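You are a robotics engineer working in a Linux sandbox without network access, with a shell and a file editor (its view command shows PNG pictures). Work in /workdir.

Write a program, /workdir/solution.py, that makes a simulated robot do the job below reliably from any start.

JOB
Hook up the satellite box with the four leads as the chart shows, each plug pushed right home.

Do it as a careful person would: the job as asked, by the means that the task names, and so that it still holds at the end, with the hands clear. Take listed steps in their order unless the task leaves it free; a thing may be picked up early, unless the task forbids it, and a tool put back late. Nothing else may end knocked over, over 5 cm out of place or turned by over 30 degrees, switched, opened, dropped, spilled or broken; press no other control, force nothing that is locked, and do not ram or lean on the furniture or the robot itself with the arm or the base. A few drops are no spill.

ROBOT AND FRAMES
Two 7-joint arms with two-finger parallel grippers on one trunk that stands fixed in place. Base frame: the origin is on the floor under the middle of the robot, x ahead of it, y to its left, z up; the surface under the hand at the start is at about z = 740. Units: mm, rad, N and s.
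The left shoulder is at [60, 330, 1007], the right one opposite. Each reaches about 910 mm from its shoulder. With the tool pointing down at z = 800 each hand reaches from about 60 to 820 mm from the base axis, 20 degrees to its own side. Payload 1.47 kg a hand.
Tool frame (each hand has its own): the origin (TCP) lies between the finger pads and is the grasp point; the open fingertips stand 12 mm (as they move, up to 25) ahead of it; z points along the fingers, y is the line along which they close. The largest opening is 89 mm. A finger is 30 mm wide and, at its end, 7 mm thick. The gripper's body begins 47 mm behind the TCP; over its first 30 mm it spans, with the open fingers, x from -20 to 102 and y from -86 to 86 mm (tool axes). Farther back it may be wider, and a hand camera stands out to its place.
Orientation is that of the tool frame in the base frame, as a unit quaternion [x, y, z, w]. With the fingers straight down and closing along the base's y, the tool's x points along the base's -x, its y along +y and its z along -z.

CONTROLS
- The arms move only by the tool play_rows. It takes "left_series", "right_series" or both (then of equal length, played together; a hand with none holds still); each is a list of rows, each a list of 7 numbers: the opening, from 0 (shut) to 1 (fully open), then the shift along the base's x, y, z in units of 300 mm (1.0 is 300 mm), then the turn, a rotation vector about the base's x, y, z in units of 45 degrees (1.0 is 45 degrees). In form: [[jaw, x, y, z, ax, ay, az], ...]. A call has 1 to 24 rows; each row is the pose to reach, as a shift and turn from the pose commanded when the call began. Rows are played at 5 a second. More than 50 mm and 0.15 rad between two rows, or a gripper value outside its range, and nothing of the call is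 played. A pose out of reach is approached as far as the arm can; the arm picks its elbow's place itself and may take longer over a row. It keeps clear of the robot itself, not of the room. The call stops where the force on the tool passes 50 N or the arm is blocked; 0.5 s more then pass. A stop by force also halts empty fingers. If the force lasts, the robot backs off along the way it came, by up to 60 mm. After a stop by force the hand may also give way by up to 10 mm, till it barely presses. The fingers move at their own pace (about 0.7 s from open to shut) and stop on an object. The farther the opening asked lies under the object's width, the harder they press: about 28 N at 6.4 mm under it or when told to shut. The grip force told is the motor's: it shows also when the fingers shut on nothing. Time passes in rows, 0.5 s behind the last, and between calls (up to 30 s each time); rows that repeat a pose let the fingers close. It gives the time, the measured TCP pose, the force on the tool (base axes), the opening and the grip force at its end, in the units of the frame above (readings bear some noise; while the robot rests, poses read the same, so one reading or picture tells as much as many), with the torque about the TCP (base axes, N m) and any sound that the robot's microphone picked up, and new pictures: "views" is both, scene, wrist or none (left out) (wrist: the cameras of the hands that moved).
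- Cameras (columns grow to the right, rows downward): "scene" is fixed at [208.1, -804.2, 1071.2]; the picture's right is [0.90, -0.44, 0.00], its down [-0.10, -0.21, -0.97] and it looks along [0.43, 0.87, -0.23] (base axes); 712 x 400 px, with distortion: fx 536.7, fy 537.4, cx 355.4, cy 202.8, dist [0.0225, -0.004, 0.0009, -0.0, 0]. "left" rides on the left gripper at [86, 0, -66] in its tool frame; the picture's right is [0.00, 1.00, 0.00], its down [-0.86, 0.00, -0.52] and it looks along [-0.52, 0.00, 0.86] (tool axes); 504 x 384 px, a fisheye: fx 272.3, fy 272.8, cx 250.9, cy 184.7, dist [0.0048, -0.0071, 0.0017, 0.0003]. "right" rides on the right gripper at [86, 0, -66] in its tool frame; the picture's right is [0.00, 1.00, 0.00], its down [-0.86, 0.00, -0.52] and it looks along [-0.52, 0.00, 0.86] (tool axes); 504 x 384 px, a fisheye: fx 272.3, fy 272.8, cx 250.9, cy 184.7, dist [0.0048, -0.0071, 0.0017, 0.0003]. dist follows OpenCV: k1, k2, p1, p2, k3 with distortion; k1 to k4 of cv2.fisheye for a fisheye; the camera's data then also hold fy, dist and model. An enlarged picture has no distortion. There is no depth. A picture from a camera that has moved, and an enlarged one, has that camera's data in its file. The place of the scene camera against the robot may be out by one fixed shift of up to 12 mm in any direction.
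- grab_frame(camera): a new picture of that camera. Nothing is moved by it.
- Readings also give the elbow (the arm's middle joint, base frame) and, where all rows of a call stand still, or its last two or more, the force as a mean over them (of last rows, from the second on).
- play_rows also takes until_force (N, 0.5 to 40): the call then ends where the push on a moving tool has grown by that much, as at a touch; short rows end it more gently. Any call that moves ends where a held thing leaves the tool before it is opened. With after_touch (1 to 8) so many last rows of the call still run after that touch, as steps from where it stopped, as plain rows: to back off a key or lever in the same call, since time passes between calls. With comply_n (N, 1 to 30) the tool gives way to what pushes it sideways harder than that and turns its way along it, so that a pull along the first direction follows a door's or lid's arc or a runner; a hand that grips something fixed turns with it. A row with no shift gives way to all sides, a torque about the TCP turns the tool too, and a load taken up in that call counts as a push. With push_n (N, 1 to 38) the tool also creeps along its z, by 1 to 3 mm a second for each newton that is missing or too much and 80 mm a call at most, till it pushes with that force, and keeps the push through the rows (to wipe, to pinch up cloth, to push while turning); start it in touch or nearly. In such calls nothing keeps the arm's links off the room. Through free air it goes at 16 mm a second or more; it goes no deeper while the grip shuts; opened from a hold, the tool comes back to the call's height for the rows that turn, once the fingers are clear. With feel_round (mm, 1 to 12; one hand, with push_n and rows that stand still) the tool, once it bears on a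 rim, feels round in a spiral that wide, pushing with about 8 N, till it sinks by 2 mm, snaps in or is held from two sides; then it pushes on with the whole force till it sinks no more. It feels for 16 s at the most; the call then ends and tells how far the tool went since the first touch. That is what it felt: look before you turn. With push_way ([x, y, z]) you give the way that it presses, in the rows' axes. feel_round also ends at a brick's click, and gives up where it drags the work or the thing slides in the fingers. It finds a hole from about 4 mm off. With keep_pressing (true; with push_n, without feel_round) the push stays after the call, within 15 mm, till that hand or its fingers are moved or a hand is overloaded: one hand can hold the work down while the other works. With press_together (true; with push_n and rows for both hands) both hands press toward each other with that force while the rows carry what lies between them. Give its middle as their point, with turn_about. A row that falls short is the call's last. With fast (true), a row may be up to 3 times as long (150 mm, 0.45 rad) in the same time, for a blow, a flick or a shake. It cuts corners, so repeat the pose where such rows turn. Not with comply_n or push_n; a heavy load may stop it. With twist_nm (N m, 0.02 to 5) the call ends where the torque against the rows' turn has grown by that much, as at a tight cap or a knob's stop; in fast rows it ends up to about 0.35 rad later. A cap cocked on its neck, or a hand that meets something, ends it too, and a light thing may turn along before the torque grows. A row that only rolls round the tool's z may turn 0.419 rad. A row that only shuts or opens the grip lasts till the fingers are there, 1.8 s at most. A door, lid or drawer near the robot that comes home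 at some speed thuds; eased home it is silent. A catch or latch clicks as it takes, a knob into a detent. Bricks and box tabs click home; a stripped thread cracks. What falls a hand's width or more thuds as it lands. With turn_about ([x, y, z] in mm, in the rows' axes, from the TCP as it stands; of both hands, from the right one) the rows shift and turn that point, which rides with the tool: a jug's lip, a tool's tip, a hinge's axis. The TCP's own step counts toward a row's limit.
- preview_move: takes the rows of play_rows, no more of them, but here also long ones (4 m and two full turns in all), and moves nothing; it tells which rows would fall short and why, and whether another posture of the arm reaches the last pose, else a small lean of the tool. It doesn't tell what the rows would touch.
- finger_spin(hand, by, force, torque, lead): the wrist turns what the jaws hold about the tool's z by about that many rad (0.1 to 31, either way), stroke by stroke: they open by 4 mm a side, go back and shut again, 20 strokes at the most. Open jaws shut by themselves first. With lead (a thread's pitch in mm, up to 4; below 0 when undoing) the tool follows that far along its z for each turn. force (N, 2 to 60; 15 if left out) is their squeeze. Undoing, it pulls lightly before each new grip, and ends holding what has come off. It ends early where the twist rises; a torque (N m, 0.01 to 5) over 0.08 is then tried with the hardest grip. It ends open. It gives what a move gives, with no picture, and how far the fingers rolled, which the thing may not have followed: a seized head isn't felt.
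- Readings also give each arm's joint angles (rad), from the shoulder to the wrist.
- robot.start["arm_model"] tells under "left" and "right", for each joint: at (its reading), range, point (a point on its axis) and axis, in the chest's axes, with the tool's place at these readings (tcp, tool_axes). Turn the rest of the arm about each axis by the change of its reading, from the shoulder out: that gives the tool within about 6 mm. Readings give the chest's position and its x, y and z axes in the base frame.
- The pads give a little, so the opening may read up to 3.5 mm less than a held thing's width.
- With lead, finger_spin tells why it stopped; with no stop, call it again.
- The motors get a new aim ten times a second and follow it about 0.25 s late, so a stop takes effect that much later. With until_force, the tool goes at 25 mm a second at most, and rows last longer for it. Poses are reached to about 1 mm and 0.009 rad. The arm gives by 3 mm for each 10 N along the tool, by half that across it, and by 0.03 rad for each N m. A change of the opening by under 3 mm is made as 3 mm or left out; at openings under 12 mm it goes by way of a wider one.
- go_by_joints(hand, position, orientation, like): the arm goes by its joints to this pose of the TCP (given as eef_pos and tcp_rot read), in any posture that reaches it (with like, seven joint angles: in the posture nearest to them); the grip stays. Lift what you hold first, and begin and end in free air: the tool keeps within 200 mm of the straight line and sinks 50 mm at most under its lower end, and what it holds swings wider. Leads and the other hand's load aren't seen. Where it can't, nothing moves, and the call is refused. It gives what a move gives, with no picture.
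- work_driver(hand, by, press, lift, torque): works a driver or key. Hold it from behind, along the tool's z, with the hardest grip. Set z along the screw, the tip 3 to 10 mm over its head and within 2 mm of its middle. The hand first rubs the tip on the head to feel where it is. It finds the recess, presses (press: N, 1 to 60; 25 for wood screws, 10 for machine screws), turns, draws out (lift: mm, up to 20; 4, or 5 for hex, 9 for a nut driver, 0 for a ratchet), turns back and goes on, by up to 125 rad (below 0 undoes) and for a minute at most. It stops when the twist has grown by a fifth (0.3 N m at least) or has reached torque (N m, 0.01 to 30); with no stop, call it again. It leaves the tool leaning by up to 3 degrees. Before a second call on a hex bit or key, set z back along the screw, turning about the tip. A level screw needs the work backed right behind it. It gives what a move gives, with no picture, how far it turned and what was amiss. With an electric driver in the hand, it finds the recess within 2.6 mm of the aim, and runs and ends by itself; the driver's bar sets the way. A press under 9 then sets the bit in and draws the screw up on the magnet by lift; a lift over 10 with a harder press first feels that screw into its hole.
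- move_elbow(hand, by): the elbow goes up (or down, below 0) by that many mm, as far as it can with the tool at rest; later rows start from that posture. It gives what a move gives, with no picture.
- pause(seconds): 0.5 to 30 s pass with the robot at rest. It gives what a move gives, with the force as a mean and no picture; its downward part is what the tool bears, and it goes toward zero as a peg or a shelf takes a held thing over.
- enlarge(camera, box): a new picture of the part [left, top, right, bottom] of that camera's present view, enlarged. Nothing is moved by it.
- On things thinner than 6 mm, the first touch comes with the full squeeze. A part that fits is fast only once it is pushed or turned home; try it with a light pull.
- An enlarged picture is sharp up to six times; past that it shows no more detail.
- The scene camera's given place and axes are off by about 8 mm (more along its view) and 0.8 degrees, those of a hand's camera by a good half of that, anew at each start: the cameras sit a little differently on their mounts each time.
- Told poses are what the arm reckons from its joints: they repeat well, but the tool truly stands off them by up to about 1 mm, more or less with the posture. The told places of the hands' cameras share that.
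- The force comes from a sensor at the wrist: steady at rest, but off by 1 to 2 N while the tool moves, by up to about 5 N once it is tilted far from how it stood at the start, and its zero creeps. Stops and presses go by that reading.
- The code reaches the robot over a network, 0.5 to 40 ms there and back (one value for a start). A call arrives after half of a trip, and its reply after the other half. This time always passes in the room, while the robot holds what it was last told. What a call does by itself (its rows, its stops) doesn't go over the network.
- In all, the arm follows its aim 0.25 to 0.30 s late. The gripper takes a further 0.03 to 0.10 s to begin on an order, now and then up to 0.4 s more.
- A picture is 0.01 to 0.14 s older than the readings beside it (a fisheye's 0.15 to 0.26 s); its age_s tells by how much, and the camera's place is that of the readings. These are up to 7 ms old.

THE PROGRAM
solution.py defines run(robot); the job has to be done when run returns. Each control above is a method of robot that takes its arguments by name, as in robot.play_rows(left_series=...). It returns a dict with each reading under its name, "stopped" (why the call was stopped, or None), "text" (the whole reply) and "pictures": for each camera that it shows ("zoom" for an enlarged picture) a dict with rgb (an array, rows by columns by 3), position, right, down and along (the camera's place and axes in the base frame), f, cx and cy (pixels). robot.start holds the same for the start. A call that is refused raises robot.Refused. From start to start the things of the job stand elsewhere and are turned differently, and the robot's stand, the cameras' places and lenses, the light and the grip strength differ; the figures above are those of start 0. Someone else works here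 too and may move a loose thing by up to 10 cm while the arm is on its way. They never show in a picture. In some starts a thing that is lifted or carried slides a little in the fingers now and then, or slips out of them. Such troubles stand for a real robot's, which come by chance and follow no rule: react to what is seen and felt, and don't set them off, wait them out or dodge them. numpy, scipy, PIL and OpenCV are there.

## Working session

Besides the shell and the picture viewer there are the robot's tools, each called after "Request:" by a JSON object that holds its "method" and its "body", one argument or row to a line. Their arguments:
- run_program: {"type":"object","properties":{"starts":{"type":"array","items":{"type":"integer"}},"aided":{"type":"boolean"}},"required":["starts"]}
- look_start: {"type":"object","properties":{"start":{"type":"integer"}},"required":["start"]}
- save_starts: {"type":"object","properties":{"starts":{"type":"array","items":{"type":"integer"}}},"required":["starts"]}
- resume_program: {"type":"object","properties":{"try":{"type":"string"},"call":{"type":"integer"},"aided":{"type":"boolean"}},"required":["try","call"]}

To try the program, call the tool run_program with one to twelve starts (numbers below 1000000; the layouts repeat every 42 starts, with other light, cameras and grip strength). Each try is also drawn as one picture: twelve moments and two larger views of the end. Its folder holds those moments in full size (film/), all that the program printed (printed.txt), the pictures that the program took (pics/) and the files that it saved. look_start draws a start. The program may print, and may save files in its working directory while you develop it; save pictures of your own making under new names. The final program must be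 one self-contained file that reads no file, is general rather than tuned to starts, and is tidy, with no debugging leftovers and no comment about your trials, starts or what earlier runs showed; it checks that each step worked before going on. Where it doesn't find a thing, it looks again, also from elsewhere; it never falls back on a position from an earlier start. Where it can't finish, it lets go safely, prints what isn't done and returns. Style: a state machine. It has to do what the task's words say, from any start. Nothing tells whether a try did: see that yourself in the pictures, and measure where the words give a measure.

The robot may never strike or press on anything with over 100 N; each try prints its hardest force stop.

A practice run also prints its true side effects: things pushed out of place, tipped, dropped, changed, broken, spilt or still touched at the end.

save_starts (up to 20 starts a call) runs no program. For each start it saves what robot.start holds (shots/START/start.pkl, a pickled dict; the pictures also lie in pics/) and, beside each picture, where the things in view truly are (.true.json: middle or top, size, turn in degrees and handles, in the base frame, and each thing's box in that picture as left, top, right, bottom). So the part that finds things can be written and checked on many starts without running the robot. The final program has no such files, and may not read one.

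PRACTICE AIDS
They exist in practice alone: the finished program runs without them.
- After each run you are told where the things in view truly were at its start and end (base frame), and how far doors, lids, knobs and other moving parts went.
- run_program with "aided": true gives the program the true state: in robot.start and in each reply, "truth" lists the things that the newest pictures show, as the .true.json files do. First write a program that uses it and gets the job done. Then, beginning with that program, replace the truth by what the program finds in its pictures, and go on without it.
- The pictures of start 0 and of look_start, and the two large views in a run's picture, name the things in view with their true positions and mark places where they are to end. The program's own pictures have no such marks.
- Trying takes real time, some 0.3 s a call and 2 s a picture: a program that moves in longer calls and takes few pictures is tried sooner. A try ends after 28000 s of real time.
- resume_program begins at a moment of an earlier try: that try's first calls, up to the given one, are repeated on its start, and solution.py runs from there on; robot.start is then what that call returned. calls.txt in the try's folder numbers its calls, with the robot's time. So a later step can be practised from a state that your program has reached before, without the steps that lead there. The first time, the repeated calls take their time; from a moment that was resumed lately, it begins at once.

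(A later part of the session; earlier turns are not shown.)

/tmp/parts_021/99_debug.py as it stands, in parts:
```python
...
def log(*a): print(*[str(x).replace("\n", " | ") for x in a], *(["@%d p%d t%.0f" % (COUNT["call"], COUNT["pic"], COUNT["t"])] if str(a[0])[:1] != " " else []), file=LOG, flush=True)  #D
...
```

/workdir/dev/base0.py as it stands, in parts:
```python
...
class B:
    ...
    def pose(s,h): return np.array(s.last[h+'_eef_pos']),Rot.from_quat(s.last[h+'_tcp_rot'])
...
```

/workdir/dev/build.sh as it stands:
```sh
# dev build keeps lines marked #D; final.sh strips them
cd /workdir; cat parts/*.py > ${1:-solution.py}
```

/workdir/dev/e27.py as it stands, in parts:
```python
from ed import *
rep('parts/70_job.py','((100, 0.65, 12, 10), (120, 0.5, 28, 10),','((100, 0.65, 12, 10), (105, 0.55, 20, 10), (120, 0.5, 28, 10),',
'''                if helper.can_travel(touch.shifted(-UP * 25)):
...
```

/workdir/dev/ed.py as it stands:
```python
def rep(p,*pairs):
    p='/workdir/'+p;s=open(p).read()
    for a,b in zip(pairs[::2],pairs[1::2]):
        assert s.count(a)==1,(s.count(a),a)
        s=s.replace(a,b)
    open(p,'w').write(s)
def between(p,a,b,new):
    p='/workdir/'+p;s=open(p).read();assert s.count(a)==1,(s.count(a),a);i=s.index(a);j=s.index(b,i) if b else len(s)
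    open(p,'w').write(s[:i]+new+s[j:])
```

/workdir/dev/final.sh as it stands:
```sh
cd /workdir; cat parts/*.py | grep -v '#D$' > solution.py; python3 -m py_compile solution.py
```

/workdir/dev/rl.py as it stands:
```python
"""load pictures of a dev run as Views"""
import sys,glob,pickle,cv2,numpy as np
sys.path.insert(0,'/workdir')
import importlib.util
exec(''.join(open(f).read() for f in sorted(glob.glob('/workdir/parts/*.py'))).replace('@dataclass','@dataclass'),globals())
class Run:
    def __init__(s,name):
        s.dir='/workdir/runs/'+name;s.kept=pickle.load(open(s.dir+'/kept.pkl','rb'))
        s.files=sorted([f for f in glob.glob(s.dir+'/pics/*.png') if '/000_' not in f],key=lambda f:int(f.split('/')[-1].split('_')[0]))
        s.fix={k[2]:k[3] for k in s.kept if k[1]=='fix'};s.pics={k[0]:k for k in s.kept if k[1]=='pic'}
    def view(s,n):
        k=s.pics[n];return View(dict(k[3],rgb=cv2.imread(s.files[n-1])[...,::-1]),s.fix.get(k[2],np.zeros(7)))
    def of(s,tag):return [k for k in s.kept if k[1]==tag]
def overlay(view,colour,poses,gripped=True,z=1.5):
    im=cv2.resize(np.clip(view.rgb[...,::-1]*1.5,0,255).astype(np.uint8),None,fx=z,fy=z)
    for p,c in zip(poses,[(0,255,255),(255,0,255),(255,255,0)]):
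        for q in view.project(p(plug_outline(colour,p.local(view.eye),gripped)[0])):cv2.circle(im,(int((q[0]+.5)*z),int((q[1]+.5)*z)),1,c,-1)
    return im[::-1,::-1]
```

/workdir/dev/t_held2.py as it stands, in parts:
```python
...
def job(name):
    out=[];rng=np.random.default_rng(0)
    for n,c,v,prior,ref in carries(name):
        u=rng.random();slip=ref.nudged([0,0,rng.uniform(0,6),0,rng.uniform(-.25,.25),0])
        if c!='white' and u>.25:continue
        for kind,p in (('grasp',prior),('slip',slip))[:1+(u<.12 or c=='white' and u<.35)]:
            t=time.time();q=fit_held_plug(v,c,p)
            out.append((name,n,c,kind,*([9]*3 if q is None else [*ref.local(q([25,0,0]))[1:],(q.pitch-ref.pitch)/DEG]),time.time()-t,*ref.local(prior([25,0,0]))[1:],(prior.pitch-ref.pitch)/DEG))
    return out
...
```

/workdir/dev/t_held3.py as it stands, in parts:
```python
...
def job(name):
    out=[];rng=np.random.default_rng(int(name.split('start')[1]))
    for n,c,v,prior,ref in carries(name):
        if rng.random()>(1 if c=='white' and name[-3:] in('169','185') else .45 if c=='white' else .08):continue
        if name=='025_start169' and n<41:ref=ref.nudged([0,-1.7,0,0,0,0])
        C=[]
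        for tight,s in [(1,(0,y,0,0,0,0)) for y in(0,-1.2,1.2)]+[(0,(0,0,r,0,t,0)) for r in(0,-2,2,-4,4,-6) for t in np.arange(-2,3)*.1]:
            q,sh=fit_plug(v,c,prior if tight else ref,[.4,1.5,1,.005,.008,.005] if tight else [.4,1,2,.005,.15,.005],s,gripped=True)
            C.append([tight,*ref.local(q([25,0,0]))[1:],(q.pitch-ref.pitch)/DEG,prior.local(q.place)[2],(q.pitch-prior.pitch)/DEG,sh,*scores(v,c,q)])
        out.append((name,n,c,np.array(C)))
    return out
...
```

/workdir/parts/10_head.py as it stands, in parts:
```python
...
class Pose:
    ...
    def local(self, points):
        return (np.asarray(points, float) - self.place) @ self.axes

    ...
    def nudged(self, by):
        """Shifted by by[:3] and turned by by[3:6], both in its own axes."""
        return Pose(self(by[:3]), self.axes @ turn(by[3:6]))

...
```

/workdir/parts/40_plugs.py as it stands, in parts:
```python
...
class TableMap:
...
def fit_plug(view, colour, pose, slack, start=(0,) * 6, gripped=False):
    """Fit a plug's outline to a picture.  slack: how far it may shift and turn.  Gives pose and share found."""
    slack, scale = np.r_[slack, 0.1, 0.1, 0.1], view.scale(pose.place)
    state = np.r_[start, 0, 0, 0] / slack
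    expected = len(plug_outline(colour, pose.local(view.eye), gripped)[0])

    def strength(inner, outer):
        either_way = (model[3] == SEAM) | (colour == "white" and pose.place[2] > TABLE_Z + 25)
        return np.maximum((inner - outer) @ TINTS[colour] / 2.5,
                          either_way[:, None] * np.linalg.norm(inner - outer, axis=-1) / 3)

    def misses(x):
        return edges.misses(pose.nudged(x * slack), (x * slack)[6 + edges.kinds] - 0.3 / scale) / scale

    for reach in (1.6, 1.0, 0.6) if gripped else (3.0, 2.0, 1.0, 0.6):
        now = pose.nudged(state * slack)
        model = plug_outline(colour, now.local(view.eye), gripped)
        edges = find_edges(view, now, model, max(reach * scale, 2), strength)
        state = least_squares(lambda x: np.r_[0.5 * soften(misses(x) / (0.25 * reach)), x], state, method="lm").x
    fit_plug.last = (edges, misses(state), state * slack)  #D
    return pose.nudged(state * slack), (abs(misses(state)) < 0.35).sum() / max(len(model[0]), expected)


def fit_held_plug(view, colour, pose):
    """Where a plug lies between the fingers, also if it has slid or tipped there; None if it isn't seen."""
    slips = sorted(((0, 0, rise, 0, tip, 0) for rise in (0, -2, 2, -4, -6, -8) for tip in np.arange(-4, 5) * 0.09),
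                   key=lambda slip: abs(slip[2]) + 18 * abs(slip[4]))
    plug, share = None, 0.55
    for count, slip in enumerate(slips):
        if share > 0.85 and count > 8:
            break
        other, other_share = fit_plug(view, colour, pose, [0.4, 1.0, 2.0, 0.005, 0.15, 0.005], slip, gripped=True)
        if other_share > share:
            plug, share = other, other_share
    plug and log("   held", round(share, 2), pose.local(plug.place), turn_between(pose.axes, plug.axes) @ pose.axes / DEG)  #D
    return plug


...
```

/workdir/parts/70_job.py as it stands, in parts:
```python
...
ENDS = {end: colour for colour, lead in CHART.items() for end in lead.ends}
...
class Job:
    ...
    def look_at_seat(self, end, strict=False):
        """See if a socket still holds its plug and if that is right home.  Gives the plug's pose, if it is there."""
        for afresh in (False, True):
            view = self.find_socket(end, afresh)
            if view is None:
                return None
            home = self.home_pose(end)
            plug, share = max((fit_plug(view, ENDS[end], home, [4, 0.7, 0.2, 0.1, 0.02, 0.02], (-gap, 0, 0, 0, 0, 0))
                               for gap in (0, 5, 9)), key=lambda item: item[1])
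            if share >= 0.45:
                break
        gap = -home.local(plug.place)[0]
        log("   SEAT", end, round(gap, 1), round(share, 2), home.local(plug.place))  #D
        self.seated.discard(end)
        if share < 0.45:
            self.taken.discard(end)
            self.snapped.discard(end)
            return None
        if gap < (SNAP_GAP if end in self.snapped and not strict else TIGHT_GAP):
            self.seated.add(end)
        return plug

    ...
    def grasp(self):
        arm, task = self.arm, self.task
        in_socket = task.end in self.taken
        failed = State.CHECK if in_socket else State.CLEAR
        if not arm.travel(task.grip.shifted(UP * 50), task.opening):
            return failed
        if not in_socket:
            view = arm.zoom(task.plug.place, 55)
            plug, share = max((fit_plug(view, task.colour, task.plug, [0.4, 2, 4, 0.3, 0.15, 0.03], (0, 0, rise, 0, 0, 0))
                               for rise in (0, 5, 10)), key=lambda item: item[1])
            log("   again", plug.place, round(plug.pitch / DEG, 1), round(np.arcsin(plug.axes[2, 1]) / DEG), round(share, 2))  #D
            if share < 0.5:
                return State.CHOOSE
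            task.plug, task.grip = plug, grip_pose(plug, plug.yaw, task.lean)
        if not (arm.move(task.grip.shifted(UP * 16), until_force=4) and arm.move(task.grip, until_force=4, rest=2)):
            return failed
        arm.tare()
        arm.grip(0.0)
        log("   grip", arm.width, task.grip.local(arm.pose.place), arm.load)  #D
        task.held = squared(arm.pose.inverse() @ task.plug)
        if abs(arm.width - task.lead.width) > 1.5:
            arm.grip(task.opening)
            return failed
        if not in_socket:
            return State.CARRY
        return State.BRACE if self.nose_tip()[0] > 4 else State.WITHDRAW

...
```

```bash
cd /workdir/dev && cat > e28.py <<'EOF'
from ed import *
rep('parts/40_plugs.py','''    for reach in (1.6, 1.0, 0.6) if gripped else (3.0, 2.0, 1.0, 0.6):
''','''    reaches, tolerance = ((1.6, 1.0, 1.0), 0.15) if gripped else ((3.0, 2.0, 1.0, 0.6), 0.35)
    for reach in reaches:
''','(abs(misses(state)) < 0.35)','(abs(misses(state)) < tolerance)')
between('parts/40_plugs.py','def fit_held_plug(','    plug and log(','''def best_fit(view, colour, pose, slack, shifts, gripped=False):
    """The best of the fits that begin at these shifts from the pose."""
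    return max((fit_plug(view, colour, pose, slack, (*shift, 0, 0, 0), gripped) for shift in shifts),
               key=lambda fit: fit[1])


def fit_held_plug(view, colour, pose):
    """Where a plug lies between the fingers, also if it has slid or tipped there; None if it isn't seen.

    The farther a fit lies from the given pose, the more clearly it has to beat the others.
    """
    plug, share = best_fit(view, colour, pose, [0.4, 1.5, 1.0, 0.005, 0.008, 0.005],
                           [(0, aside, 0) for aside in (0, -1.2, 1.2)], gripped=True)
    if share < 0.55:
        plug, share = None, 0.5
    aside = pose.local(plug.place)[1] if plug else 0.0
    slips = [(0, aside, rise, 0, tip, 0) for rise in (0, -2, 2, -4, -6, -8) for tip in np.arange(-4, 5) * 0.09]
    for slip in sorted(slips, key=lambda slip: abs(slip[2]) + 18 * abs(slip[4])):
        other, other_share = fit_plug(view, colour, pose, [0.4, 1.5, 3.0, 0.005, 0.15, 0.005], slip, gripped=True)
        other_share -= min(0.12, 0.03 + 0.02 * np.linalg.norm(other.place - pose.place))
        if other_share > share:
            plug, share = other, other_share
        if share > 0.8:
            break
''')
rep('parts/70_job.py','''max((fit_plug(view, ENDS[end], home, [4, 0.7, 0.2, 0.1, 0.02, 0.02], (-gap, 0, 0, 0, 0, 0))
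                               for gap in (0, 5, 9)), key=lambda item: item[1])''','''best_fit(view, ENDS[end], home, [4, 0.7, 0.2, 0.1, 0.02, 0.02],
                                   [(-gap, 0, 0) for gap in (0, 5, 9)])''',
'''max((fit_plug(view, task.colour, task.plug, [0.4, 2, 4, 0.3, 0.15, 0.03], (0, 0, rise, 0, 0, 0))
                               for rise in (0, 5, 10)), key=lambda item: item[1])''','''best_fit(view, task.colour, task.plug, [0.4, 2, 4, 0.3, 0.15, 0.03],
                                   [(0, 0, rise) for rise in (0, 5, 10)])''')
rep('dev/t_held2.py','default_rng(0)',"default_rng(int(name.split('start')[1]))","        u=rng.random();","        if name=='025_start169' and 37<n<41:ref=ref.nudged([0,-1.7,0,0,0,0])\n        u=rng.random();")
EOF
PYTHONPATH=. python3 e28.py; cd ..; time python3 dev/t_held2.py 023 024 025
```

```text
grasp red 27 >.3/.6/1.5 [1, 0, 0] med 0.11 pitch90 0.2 t 0.45 prior sd [0.5 0.4 0.7] max [1.5 1.2 2.7]
grasp white 141 >.3/.6/1.5 [14, 6, 0] med 0.12 pitch90 0.4 t 0.71 prior sd [0.5 0.5 1.3] max [1.8 1.3 4.5]
grasp yellow 36 >.3/.6/1.5 [1, 0, 0] med 0.11 pitch90 0.3 t 0.30 prior sd [0.5 0.5 0.7] max [1.5 1.4 2.2]
grasp green 37 >.3/.6/1.5 [0, 0, 0] med 0.11 pitch90 0.1 t 0.73 prior sd [0.4 0.5 0.6] max [1.7 1.8 2.8]
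slip red 11 >.3/.6/1.5 [3, 0, 0] med 0.20 pitch90 0.4 t 3.84 prior sd [0.6 0.5 0.9] max [1.2 1.2 2.7]
slip white 52 >.3/.6/1.5 [9, 3, 0] med 0.13 pitch90 0.6 t 4.27 prior sd [0.4 0.5 1.2] max [1.7 1.3 4.0]
slip yellow 22 >.3/.6/1.5 [3, 0, 0] med 0.20 pitch90 0.4 t 2.01 prior sd [0.6 0.5 0.6] max [1.5 1.1 2.2]
slip green 21 >.3/.6/1.5 [2, 0, 0] med 0.15 pitch90 0.3 t 3.83 prior sd [0.5 0.5 0.6] max [1.7 1.8 2.8]
023_start4 29 white grasp [ 0.1 -1.1 -4.4]
025_start168 93 white grasp [-0.1  0.6  0.1]
025_start185 41 white grasp [ 0.1 -0.9 -2.8]
025_start185 41 white slip [-0.0 -0.8 -2.9]
025_start185 42 white grasp [0.2 0.9 1.2]
025_start185 96 white slip [-0.0  1.1  1.8]
025_start186 37 white grasp [-0.0 -1.1 -3.9]
025_start186 37 white slip [-0.1 -1.3 -3.5]
025_start187 28 white grasp [-0.1 -0.8 -2.4]
real	4m43.466s
user	4m32.109s
sys	0m0.828s
```

```bash
cd /workdir && sh dev/build.sh && python3 -m py_compile solution.py
```

```text
(no output)
```

Request:
{"method": "run_program", "body": {
  "starts": [192,193,194,196,198,199,200,201,203,204,206,207]
}}

```text
start 192: the program ran to its end; ended at 745 s after 648 calls; force stops 0; side effects: none; picture: runs/026_start192/film.png
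truly, at the start (base frame, mm): red lead middle [491.0, 289.0, 742.0]; red plug middle [619.0, 427.0, 746.0], turned -93.0 degrees; red plug middle [603.0, 137.0, 746.0], turned -93.0 degrees; white lead middle [517.0, 310.0, 743.0]; white plug middle [631.0, 330.0, 747.0], turned -124.0 degrees; white plug middle [541.0, 197.0, 747.0], turned -124.0 degrees; yellow lead middle [435.0, -40.0, 743.0]; yellow plug middle [490.0, 61.0, 746.0], turned -73.0 degrees; yellow plug middle [538.0, -91.0, 746.0], turned -73.0 degrees; green lead middle [446.0, -133.0, 743.0]; green plug middle [589.0, 46.0, 746.0], turned -97.0 degrees; green plug middle [546.0, -302.0, 746.0], turned -97.0 degrees
truly, at the end (base frame, mm): red lead middle [550.0, 284.0, 753.0]; red plug middle [670.0, 417.0, 776.0], turned -90.0 degrees; red plug middle [677.0, 145.0, 776.0], turned -95.0 degrees; white lead middle [592.0, 302.0, 763.0]; white plug middle [670.0, 363.0, 776.0], turned -90.0 degrees; white plug middle [685.0, 240.0, 776.0], turned -95.0 degrees; yellow lead middle [578.0, -58.0, 758.0]; yellow plug middle [663.0, -1.0, 775.0], turned -95.0 degrees; yellow plug middle [662.0, -118.0, 776.0], turned -92.0 degrees; green lead middle [566.0, -138.0, 752.0]; green plug middle [670.0, 49.0, 776.0], turned -95.0 degrees; green plug middle [692.0, -316.0, 776.0], turned -101.0 degrees

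start 193: the program ran to its end; ended at 834 s after 632 calls; force stops 0; side effects: none; picture: runs/026_start193/film.png
truly, at the start (base frame, mm): red lead middle [383.0, 190.0, 742.0]; red plug middle [532.0, 307.0, 746.0], turned -102.0 degrees; red plug middle [472.0, 23.0, 746.0], turned -102.0 degrees; white lead middle [401.0, 175.0, 743.0]; white plug middle [446.0, 282.0, 747.0], turned -67.0 degrees; white plug middle [509.0, 135.0, 747.0], turned -67.0 degrees; yellow lead middle [366.0, -242.0, 743.0]; yellow plug middle [448.0, -162.0, 746.0], turned -90.0 degrees; yellow plug middle [449.0, -322.0, 746.0], turned -90.0 degrees; green lead middle [358.0, -276.0, 742.0]; green plug middle [483.0, -101.0, 746.0], turned -90.0 degrees; green plug middle [485.0, -451.0, 746.0], turned -90.0 degrees; portable television middle [655.0, -264.0, 835.0], turned -93.0 degrees; speaker middle [698.0, -435.0, 780.0], turned -96.0 degrees; satellite box middle [666.0, 9.0, 772.0], turned -88.0 degrees
truly, at the end (base frame, mm): red lead middle [454.0, 171.0, 752.0]; red plug middle [570.0, 317.0, 776.0], turned -90.0 degrees; red plug middle [579.0, 30.0, 776.0], turned -87.0 degrees; white lead middle [488.0, 192.0, 761.0]; white plug middle [570.0, 263.0, 776.0], turned -90.0 degrees; white plug middle [574.0, 126.0, 776.0], turned -87.0 degrees; yellow lead middle [489.0, -167.0, 761.0]; yellow plug middle [586.0, -115.0, 776.0], turned -88.0 degrees; yellow plug middle [562.0, -228.0, 776.0], turned -93.0 degrees; green lead middle [479.0, -242.0, 751.0]; green plug middle [586.0, -65.0, 776.0], turned -87.0 degrees; green plug middle [619.0, -426.0, 776.0], turned -97.0 degrees; portable television middle [657.0, -264.0, 835.0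], turned -94.0 degrees; speaker middle [702.0, -436.0, 780.0], turned -96.0 degrees

start 194: the program ran to its end; ended at 716 s after 579 calls; force stops 0; side effects: none; picture: runs/026_start194/film.png
truly, at the start (base frame, mm): red lead middle [460.0, 319.0, 742.0]; red plug middle [595.0, 451.0, 746.0], turned -96.0 degrees; red plug middle [565.0, 163.0, 746.0], turned -96.0 degrees; white lead middle [513.0, 262.0, 743.0]; white plug middle [571.0, 361.0, 747.0], turned -75.0 degrees; white plug middle [614.0, 207.0, 747.0], turned -75.0 degrees; yellow lead middle [488.0, 45.0, 744.0]; yellow plug middle [595.0, 90.0, 746.0], turned -111.0 degrees; yellow plug middle [537.0, -59.0, 746.0], turned -111.0 degrees; green lead middle [471.0, -170.0, 742.0]; green plug middle [594.0, 8.0, 746.0], turned -89.0 degrees; green plug middle [602.0, -342.0, 746.0], turned -89.0 degrees; portable television middle [744.0, -160.0, 835.0], turned -96.0 degrees; speaker middle [741.0, -327.0, 780.0], turned -89.0 degrees
truly, at the end (base frame, mm): red lead middle [541.0, 279.0, 753.0]; red plug middle [670.0, 417.0, 776.0], turned -90.0 degrees; red plug middle [654.0, 134.0, 776.0], turned -92.0 degrees; white lead middle [579.0, 300.0, 761.0]; white plug middle [670.0, 363.0, 776.0], turned -90.0 degrees; white plug middle [657.0, 230.0, 776.0], turned -92.0 degrees; yellow lead middle [565.0, -61.0, 761.0]; yellow plug middle [649.0, -11.0, 776.0], turned -92.0 degrees; yellow plug middle [654.0, -119.0, 776.0], turned -95.0 degrees; green lead middle [534.0, -145.0, 751.0]; green plug middle [653.0, 38.0, 776.0], turned -92.0 degrees; green plug middle [661.0, -329.0, 776.0], turned -89.0 degrees; speaker middle [744.0, -327.0, 780.0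], turned -89.0 degrees

start 196: the program ran to its end; ended at 765 s after 588 calls; force stops 0; side effects: none; picture: runs/026_start196/film.png
truly, at the start (base frame, mm): red lead middle [344.0, 383.0, 742.0]; red plug middle [426.0, 552.0, 746.0], turned -76.0 degrees; red plug middle [495.0, 270.0, 746.0], turned -76.0 degrees; white lead middle [272.0, 208.0, 744.0]; white plug middle [352.0, 292.0, 747.0], turned -89.0 degrees; white plug middle [357.0, 130.0, 748.0], turned -87.0 degrees; yellow lead middle [289.0, -23.0, 745.0]; yellow plug middle [403.0, 15.0, 746.0], turned -111.0 degrees; yellow plug middle [328.0, -126.0, 746.0], turned -113.0 degrees; green lead middle [293.0, -16.0, 742.0]; green plug middle [442.0, 141.0, 746.0], turned -97.0 degrees; green plug middle [396.0, -207.0, 746.0], turned -98.0 degrees; portable television middle [603.0, -102.0, 835.0], turned -95.0 degrees; satellite box middle [626.0, 157.0, 772.0], turned -89.0 degrees; speaker middle [675.0, -279.0, 780.0], turned -99.0 degrees; hook-up chart middle [810.0, 183.0, 909.0], turned -90.0 degrees
truly, at the end (base frame, mm): red lead middle [409.0, 324.0, 752.0]; red plug middle [520.0, 467.0, 776.0], turned -90.0 degrees; red plug middle [540.0, 183.0, 776.0], turned -89.0 degrees; white lead middle [445.0, 342.0, 761.0]; white plug middle [520.0, 413.0, 776.0], turned -90.0 degrees; white plug middle [538.0, 278.0, 776.0], turned -89.0 degrees; yellow lead middle [440.0, -5.0, 761.0]; yellow plug middle [541.0, 37.0, 776.0], turned -91.0 degrees; yellow plug middle [512.0, -63.0, 776.0], turned -95.0 degrees; green lead middle [441.0, -85.0, 752.0]; green plug middle [543.0, 87.0, 776.0], turned -89.0 degrees; green plug middle [595.0, -266.0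, 776.0], turned -99.0 degrees; portable television middle [605.0, -103.0, 835.0], turned -96.0 degrees; speaker middle [677.0, -279.0, 780.0], turned -99.0 degrees

start 198: the program ran to its end; ended at 739 s after 597 calls; force stops 0; side effects: none; picture: runs/026_start198/film.png
truly, at the start (base frame, mm): red lead middle [458.0, 298.0, 742.0]; red plug middle [592.0, 433.0, 746.0], turned -94.0 degrees; red plug middle [561.0, 147.0, 746.0], turned -92.0 degrees; white lead middle [443.0, 243.0, 745.0]; white plug middle [485.0, 352.0, 748.0], turned -63.0 degrees; white plug middle [550.0, 207.0, 747.0], turned -63.0 degrees; yellow lead middle [462.0, -63.0, 744.0]; yellow plug middle [553.0, 8.0, 746.0], turned -94.0 degrees; yellow plug middle [537.0, -148.0, 746.0], turned -95.0 degrees; green lead middle [473.0, -109.0, 743.0]; green plug middle [584.0, 75.0, 746.0], turned -84.0 degrees; green plug middle [611.0, -274.0, 746.0], turned -86.0 degrees; portable television middle [758.0, -156.0, 835.0], turned -91.0 degrees; satellite box middle [752.0, 118.0, 772.0], turned -83.0 degrees
truly, at the end (base frame, mm): red lead middle [548.0, 268.0, 753.0]; red plug middle [670.0, 417.0, 776.0], turned -90.0 degrees; red plug middle [664.0, 133.0, 776.0], turned -83.0 degrees; white lead middle [577.0, 294.0, 762.0]; white plug middle [669.0, 363.0, 776.0], turned -90.0 degrees; white plug middle [651.0, 228.0, 776.0], turned -83.0 degrees; yellow lead middle [588.0, -70.0, 757.0]; yellow plug middle [682.0, -11.0, 776.0], turned -84.0 degrees; yellow plug middle [664.0, -122.0, 776.0], turned -92.0 degrees; green lead middle [588.0, -148.0, 752.0]; green plug middle [678.0, 38.0, 776.0], turned -83.0 degrees; green plug middle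 [737.0, -330.0, 776.0], turned -92.0 degrees

start 199: the program ran to its end; ended at 853 s after 685 calls; force stops 0; side effects: none; picture: runs/026_start199/film.png
truly, at the start (base frame, mm): red lead middle [474.0, 256.0, 742.0]; red plug middle [612.0, 384.0, 746.0], turned -97.0 degrees; red plug middle [574.0, 96.0, 746.0], turned -97.0 degrees; white lead middle [539.0, 175.0, 743.0]; white plug middle [595.0, 270.0, 747.0], turned -72.0 degrees; white plug middle [644.0, 118.0, 747.0], turned -72.0 degrees; yellow lead middle [523.0, -259.0, 743.0]; yellow plug middle [604.0, -177.0, 746.0], turned -88.0 degrees; yellow plug middle [608.0, -337.0, 746.0], turned -88.0 degrees; green lead middle [517.0, -248.0, 742.0]; green plug middle [647.0, -76.0, 746.0], turned -91.0 degrees; green plug middle [640.0, -426.0, 746.0], turned -91.0 degrees; portable television middle [782.0, -240.0, 835.0], turned -88.0 degrees
truly, at the end (base frame, mm): red lead middle [559.0, 179.0, 753.0]; red plug middle [670.0, 317.0, 776.0], turned -90.0 degrees; red plug middle [691.0, 40.0, 776.0], turned -90.0 degrees; white lead middle [595.0, 204.0, 761.0]; white plug middle [669.0, 263.0, 776.0], turned -90.0 degrees; white plug middle [692.0, 136.0, 776.0], turned -90.0 degrees; yellow lead middle [611.0, -159.0, 761.0]; yellow plug middle [690.0, -105.0, 776.0], turned -91.0 degrees; yellow plug middle [704.0, -209.0, 776.0], turned -91.0 degrees; green lead middle [570.0, -232.0, 751.0]; green plug middle [693.0, -56.0, 776.0], turned -91.0 degrees; green plug middle [702.0, -414.0, 776.0], turned -97.0 degrees

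start 200: the program ran to its end; ended at 730 s after 578 calls; force stops 0; side effects: none; picture: runs/026_start200/film.png
truly, at the start (base frame, mm): red lead middle [324.0, 230.0, 742.0]; red plug middle [449.0, 370.0, 746.0], turned -92.0 degrees; red plug middle [439.0, 81.0, 746.0], turned -92.0 degrees; white lead middle [349.0, 215.0, 743.0]; white plug middle [400.0, 318.0, 747.0], turned -71.0 degrees; white plug middle [453.0, 167.0, 747.0], turned -71.0 degrees; yellow lead middle [426.0, -137.0, 743.0]; yellow plug middle [500.0, -49.0, 746.0], turned -84.0 degrees; yellow plug middle [517.0, -208.0, 746.0], turned -84.0 degrees; green lead middle [377.0, -194.0, 742.0]; green plug middle [456.0, 7.0, 746.0], turned -76.0 degrees; green plug middle [542.0, -332.0, 746.0], turned -76.0 degrees; portable television middle [662.0, -203.0, 835.0], turned -97.0 degrees; satellite box middle [648.0, 70.0, 772.0], turned -84.0 degrees; speaker middle [725.0, -378.0, 780.0], turned -94.0 degrees
truly, at the end (base frame, mm): red lead middle [445.0, 221.0, 752.0]; red plug middle [570.0, 367.0, 776.0], turned -90.0 degrees; red plug middle [561.0, 88.0, 776.0], turned -84.0 degrees; white lead middle [476.0, 248.0, 761.0]; white plug middle [570.0, 313.0, 776.0], turned -90.0 degrees; white plug middle [551.0, 183.0, 776.0], turned -84.0 degrees; yellow lead middle [494.0, -110.0, 759.0]; yellow plug middle [575.0, -57.0, 776.0], turned -85.0 degrees; yellow plug middle [585.0, -160.0, 776.0], turned -98.0 degrees; green lead middle [484.0, -197.0, 752.0]; green plug middle [572.0, -8.0, 776.0], turned -84.0 degrees; green plug middle [644.0, -374.0, 776.0], turned -93.0 degrees; portable television middle [676.0, -206.0, 835.0], turned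 -100.0 degrees; speaker middle [727.0, -378.0, 780.0], turned -93.0 degrees

start 201: the program ran to its end; ended at 731 s after 587 calls; force stops 0; side effects: none; picture: runs/026_start201/film.png
truly, at the start (base frame, mm): red lead middle [382.0, 245.0, 742.0]; red plug middle [540.0, 348.0, 746.0], turned -107.0 degrees; red plug middle [454.0, 71.0, 746.0], turned -107.0 degrees; white lead middle [470.0, 261.0, 743.0]; white plug middle [581.0, 291.0, 747.0], turned -119.0 degrees; white plug middle [504.0, 151.0, 747.0], turned -119.0 degrees; yellow lead middle [447.0, -274.0, 743.0]; yellow plug middle [488.0, -174.0, 746.0], turned -72.0 degrees; yellow plug middle [561.0, -314.0, 746.0], turned -69.0 degrees; green lead middle [440.0, -287.0, 742.0]; green plug middle [502.0, -80.0, 746.0], turned -70.0 degrees; green plug middle [621.0, -409.0, 746.0], turned -74.0 degrees; portable television middle [716.0, -250.0, 835.0], turned -90.0 degrees; satellite box middle [679.0, 10.0, 772.0], turned -88.0 degrees
truly, at the end (base frame, mm): red lead middle [486.0, 176.0, 753.0]; red plug middle [620.0, 317.0, 776.0], turned -90.0 degrees; red plug middle [593.0, 33.0, 776.0], turned -88.0 degrees; white lead middle [521.0, 200.0, 761.0]; white plug middle [619.0, 263.0, 776.0], turned -90.0 degrees; white plug middle [589.0, 129.0, 776.0], turned -88.0 degrees; yellow lead middle [531.0, -173.0, 761.0]; yellow plug middle [599.0, -113.0, 776.0], turned -88.0 degrees; yellow plug middle [633.0, -218.0, 776.0], turned -90.0 degrees; green lead middle [512.0, -217.0, 752.0]; green plug middle [599.0, -63.0, 776.0], turned -88.0 degrees; green plug middle [687.0, -398.0, 776.0], turned -123.0 degrees

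start 203: the program ran to its end; ended at 744 s after 580 calls; force stops 0; side effects: none; picture: runs/026_start203/film.png
truly, at the start (base frame, mm): red lead middle [316.0, 278.0, 743.0]; red plug middle [451.0, 431.0, 746.0], turned -82.0 degrees; red plug middle [427.0, 144.0, 746.0], turned -90.0 degrees; white lead middle [295.0, 180.0, 743.0]; white plug middle [404.0, 219.0, 747.0], turned -112.0 degrees; white plug middle [339.0, 74.0, 747.0], turned -115.0 degrees; yellow lead middle [354.0, -181.0, 743.0]; yellow plug middle [455.0, -126.0, 746.0], turned -106.0 degrees; yellow plug middle [412.0, -280.0, 746.0], turned -106.0 degrees; green lead middle [286.0, -238.0, 742.0]; green plug middle [382.0, -44.0, 746.0], turned -80.0 degrees; green plug middle [440.0, -390.0, 746.0], turned -80.0 degrees; portable television middle [640.0, -193.0, 835.0], turned -91.0 degrees; satellite box middle [608.0, 76.0, 772.0], turned -84.0 degrees; speaker middle [578.0, -379.0, 780.0], turned -113.0 degrees; hook-up chart middle [825.0, 120.0, 909.0], turned -90.0 degrees
truly, at the end (base frame, mm): red lead middle [413.0, 254.0, 753.0]; red plug middle [520.0, 367.0, 776.0], turned -90.0 degrees; red plug middle [521.0, 93.0, 776.0], turned -84.0 degrees; white lead middle [432.0, 245.0, 757.0]; white plug middle [520.0, 313.0, 776.0], turned -90.0 degrees; white plug middle [510.0, 188.0, 776.0], turned -84.0 degrees; yellow lead middle [456.0, -111.0, 761.0]; yellow plug middle [537.0, -52.0, 776.0], turned -84.0 degrees; yellow plug middle [548.0, -160.0, 776.0], turned -91.0 degrees; green lead middle [386.0, -160.0, 752.0]; green plug middle [534.0, -3.0, 776.0], turned -84.0 degrees; green plug middle [503.0, -347.0, 776.0], turned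 -113.0 degrees; speaker middle [580.0, -379.0, 780.0], turned -113.0 degrees; portable television middle [644.0, -193.0, 835.0], turned -92.0 degrees

start 204: the program ran to its end; ended at 825 s after 657 calls; force stops 0; side effects: none; picture: runs/026_start204/film.png
truly, at the start (base frame, mm): red lead middle [387.0, 312.0, 742.0]; red plug middle [490.0, 471.0, 746.0], turned -83.0 degrees; red plug middle [524.0, 183.0, 746.0], turned -83.0 degrees; white lead middle [409.0, 329.0, 743.0]; white plug middle [513.0, 379.0, 747.0], turned -108.0 degrees; white plug middle [463.0, 227.0, 747.0], turned -108.0 degrees; yellow lead middle [459.0, -19.0, 743.0]; yellow plug middle [532.0, 70.0, 746.0], turned -84.0 degrees; yellow plug middle [550.0, -89.0, 746.0], turned -84.0 degrees; green lead middle [325.0, -69.0, 713.0]; green plug middle [437.0, 106.0, 748.0], turned -86.0 degrees; green plug middle [448.0, -237.0, 748.0], turned -90.0 degrees; portable television middle [725.0, -147.0, 835.0], turned -95.0 degrees; satellite box middle [700.0, 128.0, 772.0], turned -78.0 degrees; speaker middle [673.0, -318.0, 780.0], turned -91.0 degrees
truly, at the end (base frame, mm): red lead middle [496.0, 268.0, 752.0]; red plug middle [620.0, 417.0, 776.0], turned -90.0 degrees; red plug middle [608.0, 134.0, 776.0], turned -78.0 degrees; white lead middle [521.0, 293.0, 763.0]; white plug middle [620.0, 363.0, 776.0], turned -90.0 degrees; white plug middle [587.0, 228.0, 776.0], turned -77.0 degrees; yellow lead middle [550.0, -59.0, 760.0]; yellow plug middle [639.0, -8.0, 776.0], turned -79.0 degrees; yellow plug middle [633.0, -107.0, 776.0], turned -95.0 degrees; green lead middle [491.0, -140.0, 751.0]; green plug middle [631.0, 41.0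, 776.0], turned -78.0 degrees; green plug middle [607.0, -317.0, 776.0], turned -91.0 degrees; speaker middle [690.0, -318.0, 780.0], turned -91.0 degrees

start 206: the program ran to its end; ended at 718 s after 591 calls; force stops 0; side effects: none; picture: runs/026_start206/film.png
truly, at the start (base frame, mm): red lead middle [525.0, 234.0, 742.0]; red plug middle [637.0, 386.0, 746.0], turned -87.0 degrees; red plug middle [654.0, 96.0, 746.0], turned -87.0 degrees; white lead middle [536.0, 225.0, 743.0]; white plug middle [585.0, 329.0, 747.0], turned -69.0 degrees; white plug middle [642.0, 179.0, 747.0], turned -69.0 degrees; yellow lead middle [525.0, -111.0, 743.0]; yellow plug middle [630.0, -64.0, 746.0], turned -110.0 degrees; yellow plug middle [576.0, -214.0, 746.0], turned -110.0 degrees; green lead middle [493.0, -147.0, 742.0]; green plug middle [624.0, 25.0, 746.0], turned -91.0 degrees; green plug middle [615.0, -325.0, 746.0], turned -91.0 degrees; satellite box middle [779.0, 54.0, 772.0], turned -92.0 degrees
truly, at the end (base frame, mm): red lead middle [586.0, 228.0, 753.0]; red plug middle [720.0, 367.0, 776.0], turned -90.0 degrees; red plug middle [693.0, 83.0, 776.0], turned -92.0 degrees; white lead middle [624.0, 251.0, 761.0]; white plug middle [719.0, 313.0, 776.0], turned -90.0 degrees; white plug middle [696.0, 179.0, 776.0], turned -92.0 degrees; yellow lead middle [619.0, -121.0, 761.0]; yellow plug middle [688.0, -62.0, 776.0], turned -93.0 degrees; yellow plug middle [721.0, -169.0, 776.0], turned -90.0 degrees; green lead middle [571.0, -184.0, 751.0]; green plug middle [692.0, -13.0, 776.0], turned -92.0 degrees; green plug middle [703.0, -362.0, 776.0], turned -90.0 degrees

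start 207: the program ran to its end; ended at 780 s after 623 calls; force stops 0; side effects: none; picture: runs/026_start207/film.png
truly, at the start (base frame, mm): red lead middle [424.0, 265.0, 742.0]; red plug middle [590.0, 355.0, 746.0], turned -112.0 degrees; red plug middle [483.0, 85.0, 746.0], turned -112.0 degrees; white lead middle [487.0, 212.0, 743.0]; white plug middle [514.0, 324.0, 747.0], turned -57.0 degrees; white plug middle [600.0, 190.0, 747.0], turned -57.0 degrees; yellow lead middle [442.0, -160.0, 743.0]; yellow plug middle [533.0, -89.0, 746.0], turned -96.0 degrees; yellow plug middle [516.0, -249.0, 746.0], turned -96.0 degrees; green lead middle [386.0, -150.0, 729.0]; green plug middle [548.0, -9.0, 746.0], turned -103.0 degrees; green plug middle [466.0, -350.0, 746.0], turned -103.0 degrees; portable television middle [770.0, -204.0, 835.0], turned -95.0 degrees; speaker middle [749.0, -380.0, 780.0], turned -100.0 degrees; satellite box middle [749.0, 62.0, 772.0], turned -94.0 degrees
truly, at the end (base frame, mm): red lead middle [545.0, 233.0, 753.0]; red plug middle [670.0, 367.0, 776.0], turned -90.0 degrees; red plug middle [665.0, 94.0, 776.0], turned -93.0 degrees; white lead middle [585.0, 253.0, 760.0]; white plug middle [669.0, 313.0, 776.0], turned -90.0 degrees; white plug middle [671.0, 190.0, 776.0], turned -93.0 degrees; yellow lead middle [591.0, -107.0, 761.0]; yellow plug middle [655.0, -51.0, 776.0], turned -94.0 degrees; yellow plug middle [696.0, -162.0, 776.0], turned -98.0 degrees; green lead middle [552.0, -175.0, 751.0]; green plug middle [661.0, -2.0, 776.0], turned -94.0 degrees; green plug middle [691.0, -369.0, 776.0], turned -101.0 degrees
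```

```bash
cd /workdir; python3 dev/rep.py 026; grep -n "yellow', ('box\|SEAT ('box', 'VIDEO\|PUSHED yellow" runs/026_start192/log.txt | cut -c1-140
```

```text
026_start192 t742 Wb:igcae???Hp* Wo:i?g![CLEAR]???????????????????????????????????????! Yt:.>* Rb:H* Ro:.* Gs:.>* Wo:.* Gb:i?gcae?Hp* Yb:igc~ae?Hp* V F  slid b2 s3 t2 
026_start193 t827 Wo:igc~aep* Wb:H* Yt:.>* Gb:H* Yb:igc[DOWN] Rb:H* Ro:.* Gs:.>* Yb:[search]i[CLEAR] Yb:[search]H* V F  slid b4 s3 t2 
026_start194 t708 Wb:igcae??Hp* Wo:.* Yt:.>* Gb:H* Yb:i?gcae?Hp* Rb:H* Ro:.*[gap-0.9 0.9] Gs:.>* V F  slid b5 s3 t2 
026_start196 t763 Yb:H* Yt:.>* Rb:H* Wb:H* Wo:.* Gb:H* Gs:.>* Ro:igc~aep* V F  slid b5 s2 t3 
026_start198 t730 Yb:H* Wb:igcae???Hp* Wo:.* Yt:.>* Gb:i?gcaeHp* Rb:igcae??Hp* Ro:.* Gs:[search].>* V F  slid b5 s3 t2 
026_start199 t844 Wo:.* Wb:igcae??Hp* Yt:.>>*[gap0.7 0.93]gp>[NOSNAP] Gb:i!g![CLEAR]! Rb:H[NOSNAP] Ro:.* Gs:[search] Gb:ig![CLEAR] Yb:igcae??Hp* Gs:[search].>* Gb:H* V[gap-0.8 0.9][gap-1.1 0.94] F  slid b4 s3 t19 
026_start200 t722 Yb:H* Wo:.* Wb:H* Yt:!.>>*!! Gb:!H* Rb:H* Ro:.* Gs:.>* V F  slid b5 s2 t14 
026_start201 t727 Yt:.>>* Wo:.* Wb:H* Gb:H* Yb:H* Rb:H* Ro:.* Gs:.>* V F  slid b8 s4 t13 
026_start203 t741 Wb:H* Yt:.>* Wo:.* Gb:H* Yb:H* Rb:H* Ro:.* Gs:.>* V F  slid b6 s2 t4 
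026_start204 t816 Wo:.* Yb:H* Yt:.>* Gb:ig[CLEAR] Gs:ig[CLEAR] Ro:.* Gb:H* Rb:H* Wb:igcae??Hp* Gs:.>>* V F  slid b3 s18 t2 
026_start206 t710 Wo:.* Wb:igcae??Hp* Yb:igcae??Hp* Yt:.>* Gb:i?gcae?Hp* Rb:i?gcae?Hp* Ro:.* Gs:.* V F  slid b6 s5 t1 
026_start207 t771 Wo:.* Wb:igc~ae??Hp* Yt:.>>*[gap0.7 0.91]gp>[NOSNAP] Gb:H* Yb:H* Rb:H* Ro:.* Gs:.>>*[gap1.2 0.91]gp>[NOSNAP] V F  slid b5 s25 t17 
174:   PUSHED yellow ('television', 'VIDEO') True [11.3  1.4 -0.9] [-18.1  -0.1   2.9]
440:MEASURE ('yellow', ('box', 'VIDEO')) @551 p80 t617
443:INSPECT ('yellow', ('box', 'VIDEO')) @554 p81 t620
445:GRASP ('yellow', ('box', 'VIDEO')) @558 p82 t622
448:CARRY ('yellow', ('box', 'VIDEO')) @563 p83 t631
450:ALIGN ('yellow', ('box', 'VIDEO')) @566 p84 t644
453:ENTER ('yellow', ('box', 'VIDEO')) @567 p85 t644
470:BRACE ('yellow', ('box', 'VIDEO')) @582 p85 t662
475:PUSH ('yellow', ('box', 'VIDEO')) @597 p85 t681
489:   PUSHED yellow ('box', 'VIDEO') True [10.8 -0.2  0.2] [-15.1   1.0  -0.3]
490:RELEASE ('yellow', ('box', 'VIDEO')) @607 p85 t692
492:CHECK ('yellow', ('box', 'VIDEO')) @617 p85 t709
495:   SEAT ('box', 'VIDEO') 0.4 0.9 [-0.4  0.3 -0.0]
496:CHOOSE ('yellow', ('box', 'VIDEO')) @621 p86 t711
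497:VERIFY ('yellow', ('box', 'VIDEO')) @621 p86 t711
510:   SEAT ('box', 'VIDEO') 0.5 0.92 [-0.5  0.3 -0.0]
520:FINISH ('yellow', ('box', 'VIDEO')) @647 p94 t742
```

```bash
cd /workdir && sed -n 443,470p runs/026_start192/log.txt | cut -c1-120 | grep -v "^       "; grep -B9 -A2 PUT_DOWN runs/026_start193/log.txt | cut -c1-200; for s in 193 196 207; do python3 dev/rep.py 026_start$s -v | grep held; done; for s in 192 199 200; do echo $s; grep -B2 " ! " runs/026_start$s/log.txt | grep -v "^--" | grep -B2 " ! " | grep -v "held thing\|^RELEASE\|PUSHED\|^--" | sed 's/the force on the tool changed by as much as was asked; the c/TOUCH/' | cut -c1-200; done
```

```text
INSPECT ('yellow', ('box', 'VIDEO')) @554 p81 t620
   plug [492.4  61.5 745.2] 58 0.95 35
GRASP ('yellow', ('box', 'VIDEO')) @558 p82 t622
   again [492.1  61.6 746.1] 0.9 0 0.91
   grip 21.1 [ 0.5  0.1 -0.8] [-0.1  0.1  0.1]
CARRY ('yellow', ('box', 'VIDEO')) @563 p83 t631
   held 0.75 [ 0.0  0.2 -0.2] [ 0.0  0.5 -0.0]
ALIGN ('yellow', ('box', 'VIDEO')) @566 p84 t644
   held 0.97 [ 0.0 -0.4 -0.3] [-0.0  0.2  0.1]
   hole 0.6 1.0 [ 0.0  0.2 -0.3] -4.8
ENTER ('yellow', ('box', 'VIDEO')) @567 p85 t644
BRACE ('yellow', ('box', 'VIDEO')) @582 p85 t662
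   parked left [ 0.6 -0.7 -0.6  2.4 -0.4  1.4 -3.0]
   face box 0.89 0.94
   socket [ 599.5 -114.2  776.3] 2.4 moved [-0.2  0.1  0.1] mid [669.3   8.9 776.3]
INSPECT ('yellow', ('box', 'VIDEO')) @305 p49 t402
   plug [ 447.6 -157.8  745.3] -16 0.95 35
GRASP ('yellow', ('box', 'VIDEO')) @309 p50 t404
   again [ 447.6 -158.0  745.9] 0.3 0 0.86
   grip 20.8 [ 0.2 -0.1  0.1] [-0.0  0.0  0.1]
CARRY ('yellow', ('box', 'VIDEO')) @314 p51 t412
PUT_DOWN ('yellow', ('box', 'VIDEO')) @316 p52 t415
CHOOSE ('yellow', ('box', 'VIDEO')) @319 p52 t424
    [('y', 'b', 451.0, -151.0, -5, 4.0), ('g', 's', 483.0, -451.0, -15, 2.5), ('r', 'o', 533.0, 307.0, -10, 2.5), ('r', 'b', 472.0, 21.0, -15, 2.0)]
      p19   held 0.75 [ 0.0 -0.2  0.1] [-0.0  0.0 -0.0]
      p77   held 0.73 [ 0.0 -0.3  0.5] [0.0 2.1 0.0]
      p27   held 0.76 [ 0.0 -0.4  0.2] [-0.0 -0.0 -0.1]
192
GRASP ('white', ('outlet', 'DISH')) @127 p27 t164
   again [631.5 330.8 747.3] 0.1 -2 0.94
   ! left None None [624.7 335.8 813.4] [ 0.2  0.1 -0.1] ['left hand out of reach, approached as far as the arm can: row 1 (row 1: joint 7 at its end (1 is at the shoulder); short by 28.0 mm and 0.017
   reach? [543.5 330.8 767.0] left hand would fall short: row 4 (row 4: joint 7 at its end (1 is at the shoulder); short by 32.0 mm and 2.443 rad; another posture of the arm reaches the last pose)
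   drag [-44.8  -2.6  18.3] 4.0 [-32.7 -27.9   0.0] 38
   ! left stopped in row 2 (left hand): TOUCH None [595.1 356.6 769.6] [-0.4  0.2  2.0] []
199
   socket [703.5 -54.4 776.0] -1.0 moved [0.4 1.2 1.0] mid [779.7  14.3 776.1]
INSPECT ('green', ('box', 'AUDIO')) @248 p42 t314
   ! right None None [698.5 -77.1 871.7] [-0.1 -0.2 -0.1] ['right hand out of reach, approached as far as the arm can: row 6 (row 6: the arm is stretched; short by 3.0 mm and 0.017 rad)']
GRASP ('green', ('box', 'AUDIO')) @252 p43 t316
   again [646.6 -75.9 745.1] 0.7 0 0.98
   ! right stopped in row 3 (right hand): the force on the tool changed by as much as was asked; the  None [634.5 -76.0 770.4] [0.5 0.4 0.7] []
CLEAR ('green', ('box', 'AUDIO')) @256 p44 t323
   drag [ 0.0  0.0 21.0] 12 [-25.0   0.0   0.0] 1
   ! right stopped in row 2 (right hand): the force on the tool changed by as much as was asked; the  None [646.8 -76.1 767.1] [0.3 0.4 0.2] []
GRASP ('green', ('box', 'AUDIO')) @430 p69 t538
   again [621.0 -75.7 745.7] 0.3 0 0.99
   ! right stopped in row 3 (right hand): the force on the tool changed by as much as was asked; the  None [612.4 -75.9 769.0] [0.2 1.0 0.8] []
200
    [('r', 'o', 449.0, 370.0, 0, 2.5), ('r', 'b', 439.0, 79.0, -5, 2.0), ('y', 't', 518.0, -209.0, 5, 0.5), ('g', 'b', 454.0, 4.0, 15, 2.0), ('g', 's', 539.0, -334.0, 10, 2.5)]
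MEASURE ('yellow', ('television', 'VIDEO')) @247 p41 t316
   ! left None None [431.5 286.1 994.2] [-0.3  0.5  0.0] ['left hand out of reach, approached as far as the arm can: row 1 (row 1: joint 1, 7 at its end (1 is at the shoulder); short by 31.0 mm and 0.
   ! left None None [426.6 293.3 995.1] [-0.2  0.4 -0.1] ['left hand out of reach, approached as far as the arm can: row 1 (row 1: joint 1, 7 at its end (1 is at the shoulder); short by 30.0 mm and 0.
   parked left [ 3.0  0.3 -2.9  2.2  0.0  1.3 -3.1]
CHECK ('yellow', ('television', 'VIDEO')) @292 p47 t370
   ! left None None [422.3 302.8 996.0] [-0.2  0.4 -0.1] ['left hand out of reach, approached as far as the arm can: row 1 (row 1: joint 1, 7 at its end (1 is at the shoulder); short by 26.0 mm and 0.
    [('g', 'b', 454.0, 4.0, 15, 2.0), ('g', 's', 539.0, -334.0, 10, 2.5), ('r', 'o', 449.0, 370.0, 0, 2.5), ('r', 'b', 439.0, 79.0, -5, 2.0)]
MEASURE ('green', ('box', 'AUDIO')) @303 p50 t378
   ! left None None [432.0 285.8 994.5] [-0.3  0.3  0.1] ['left hand out of reach, approached as far as the arm can: row 1 (row 1: joint 1, 7 at its end (1 is at the shoulder); short by 31.0 mm and 0.
```

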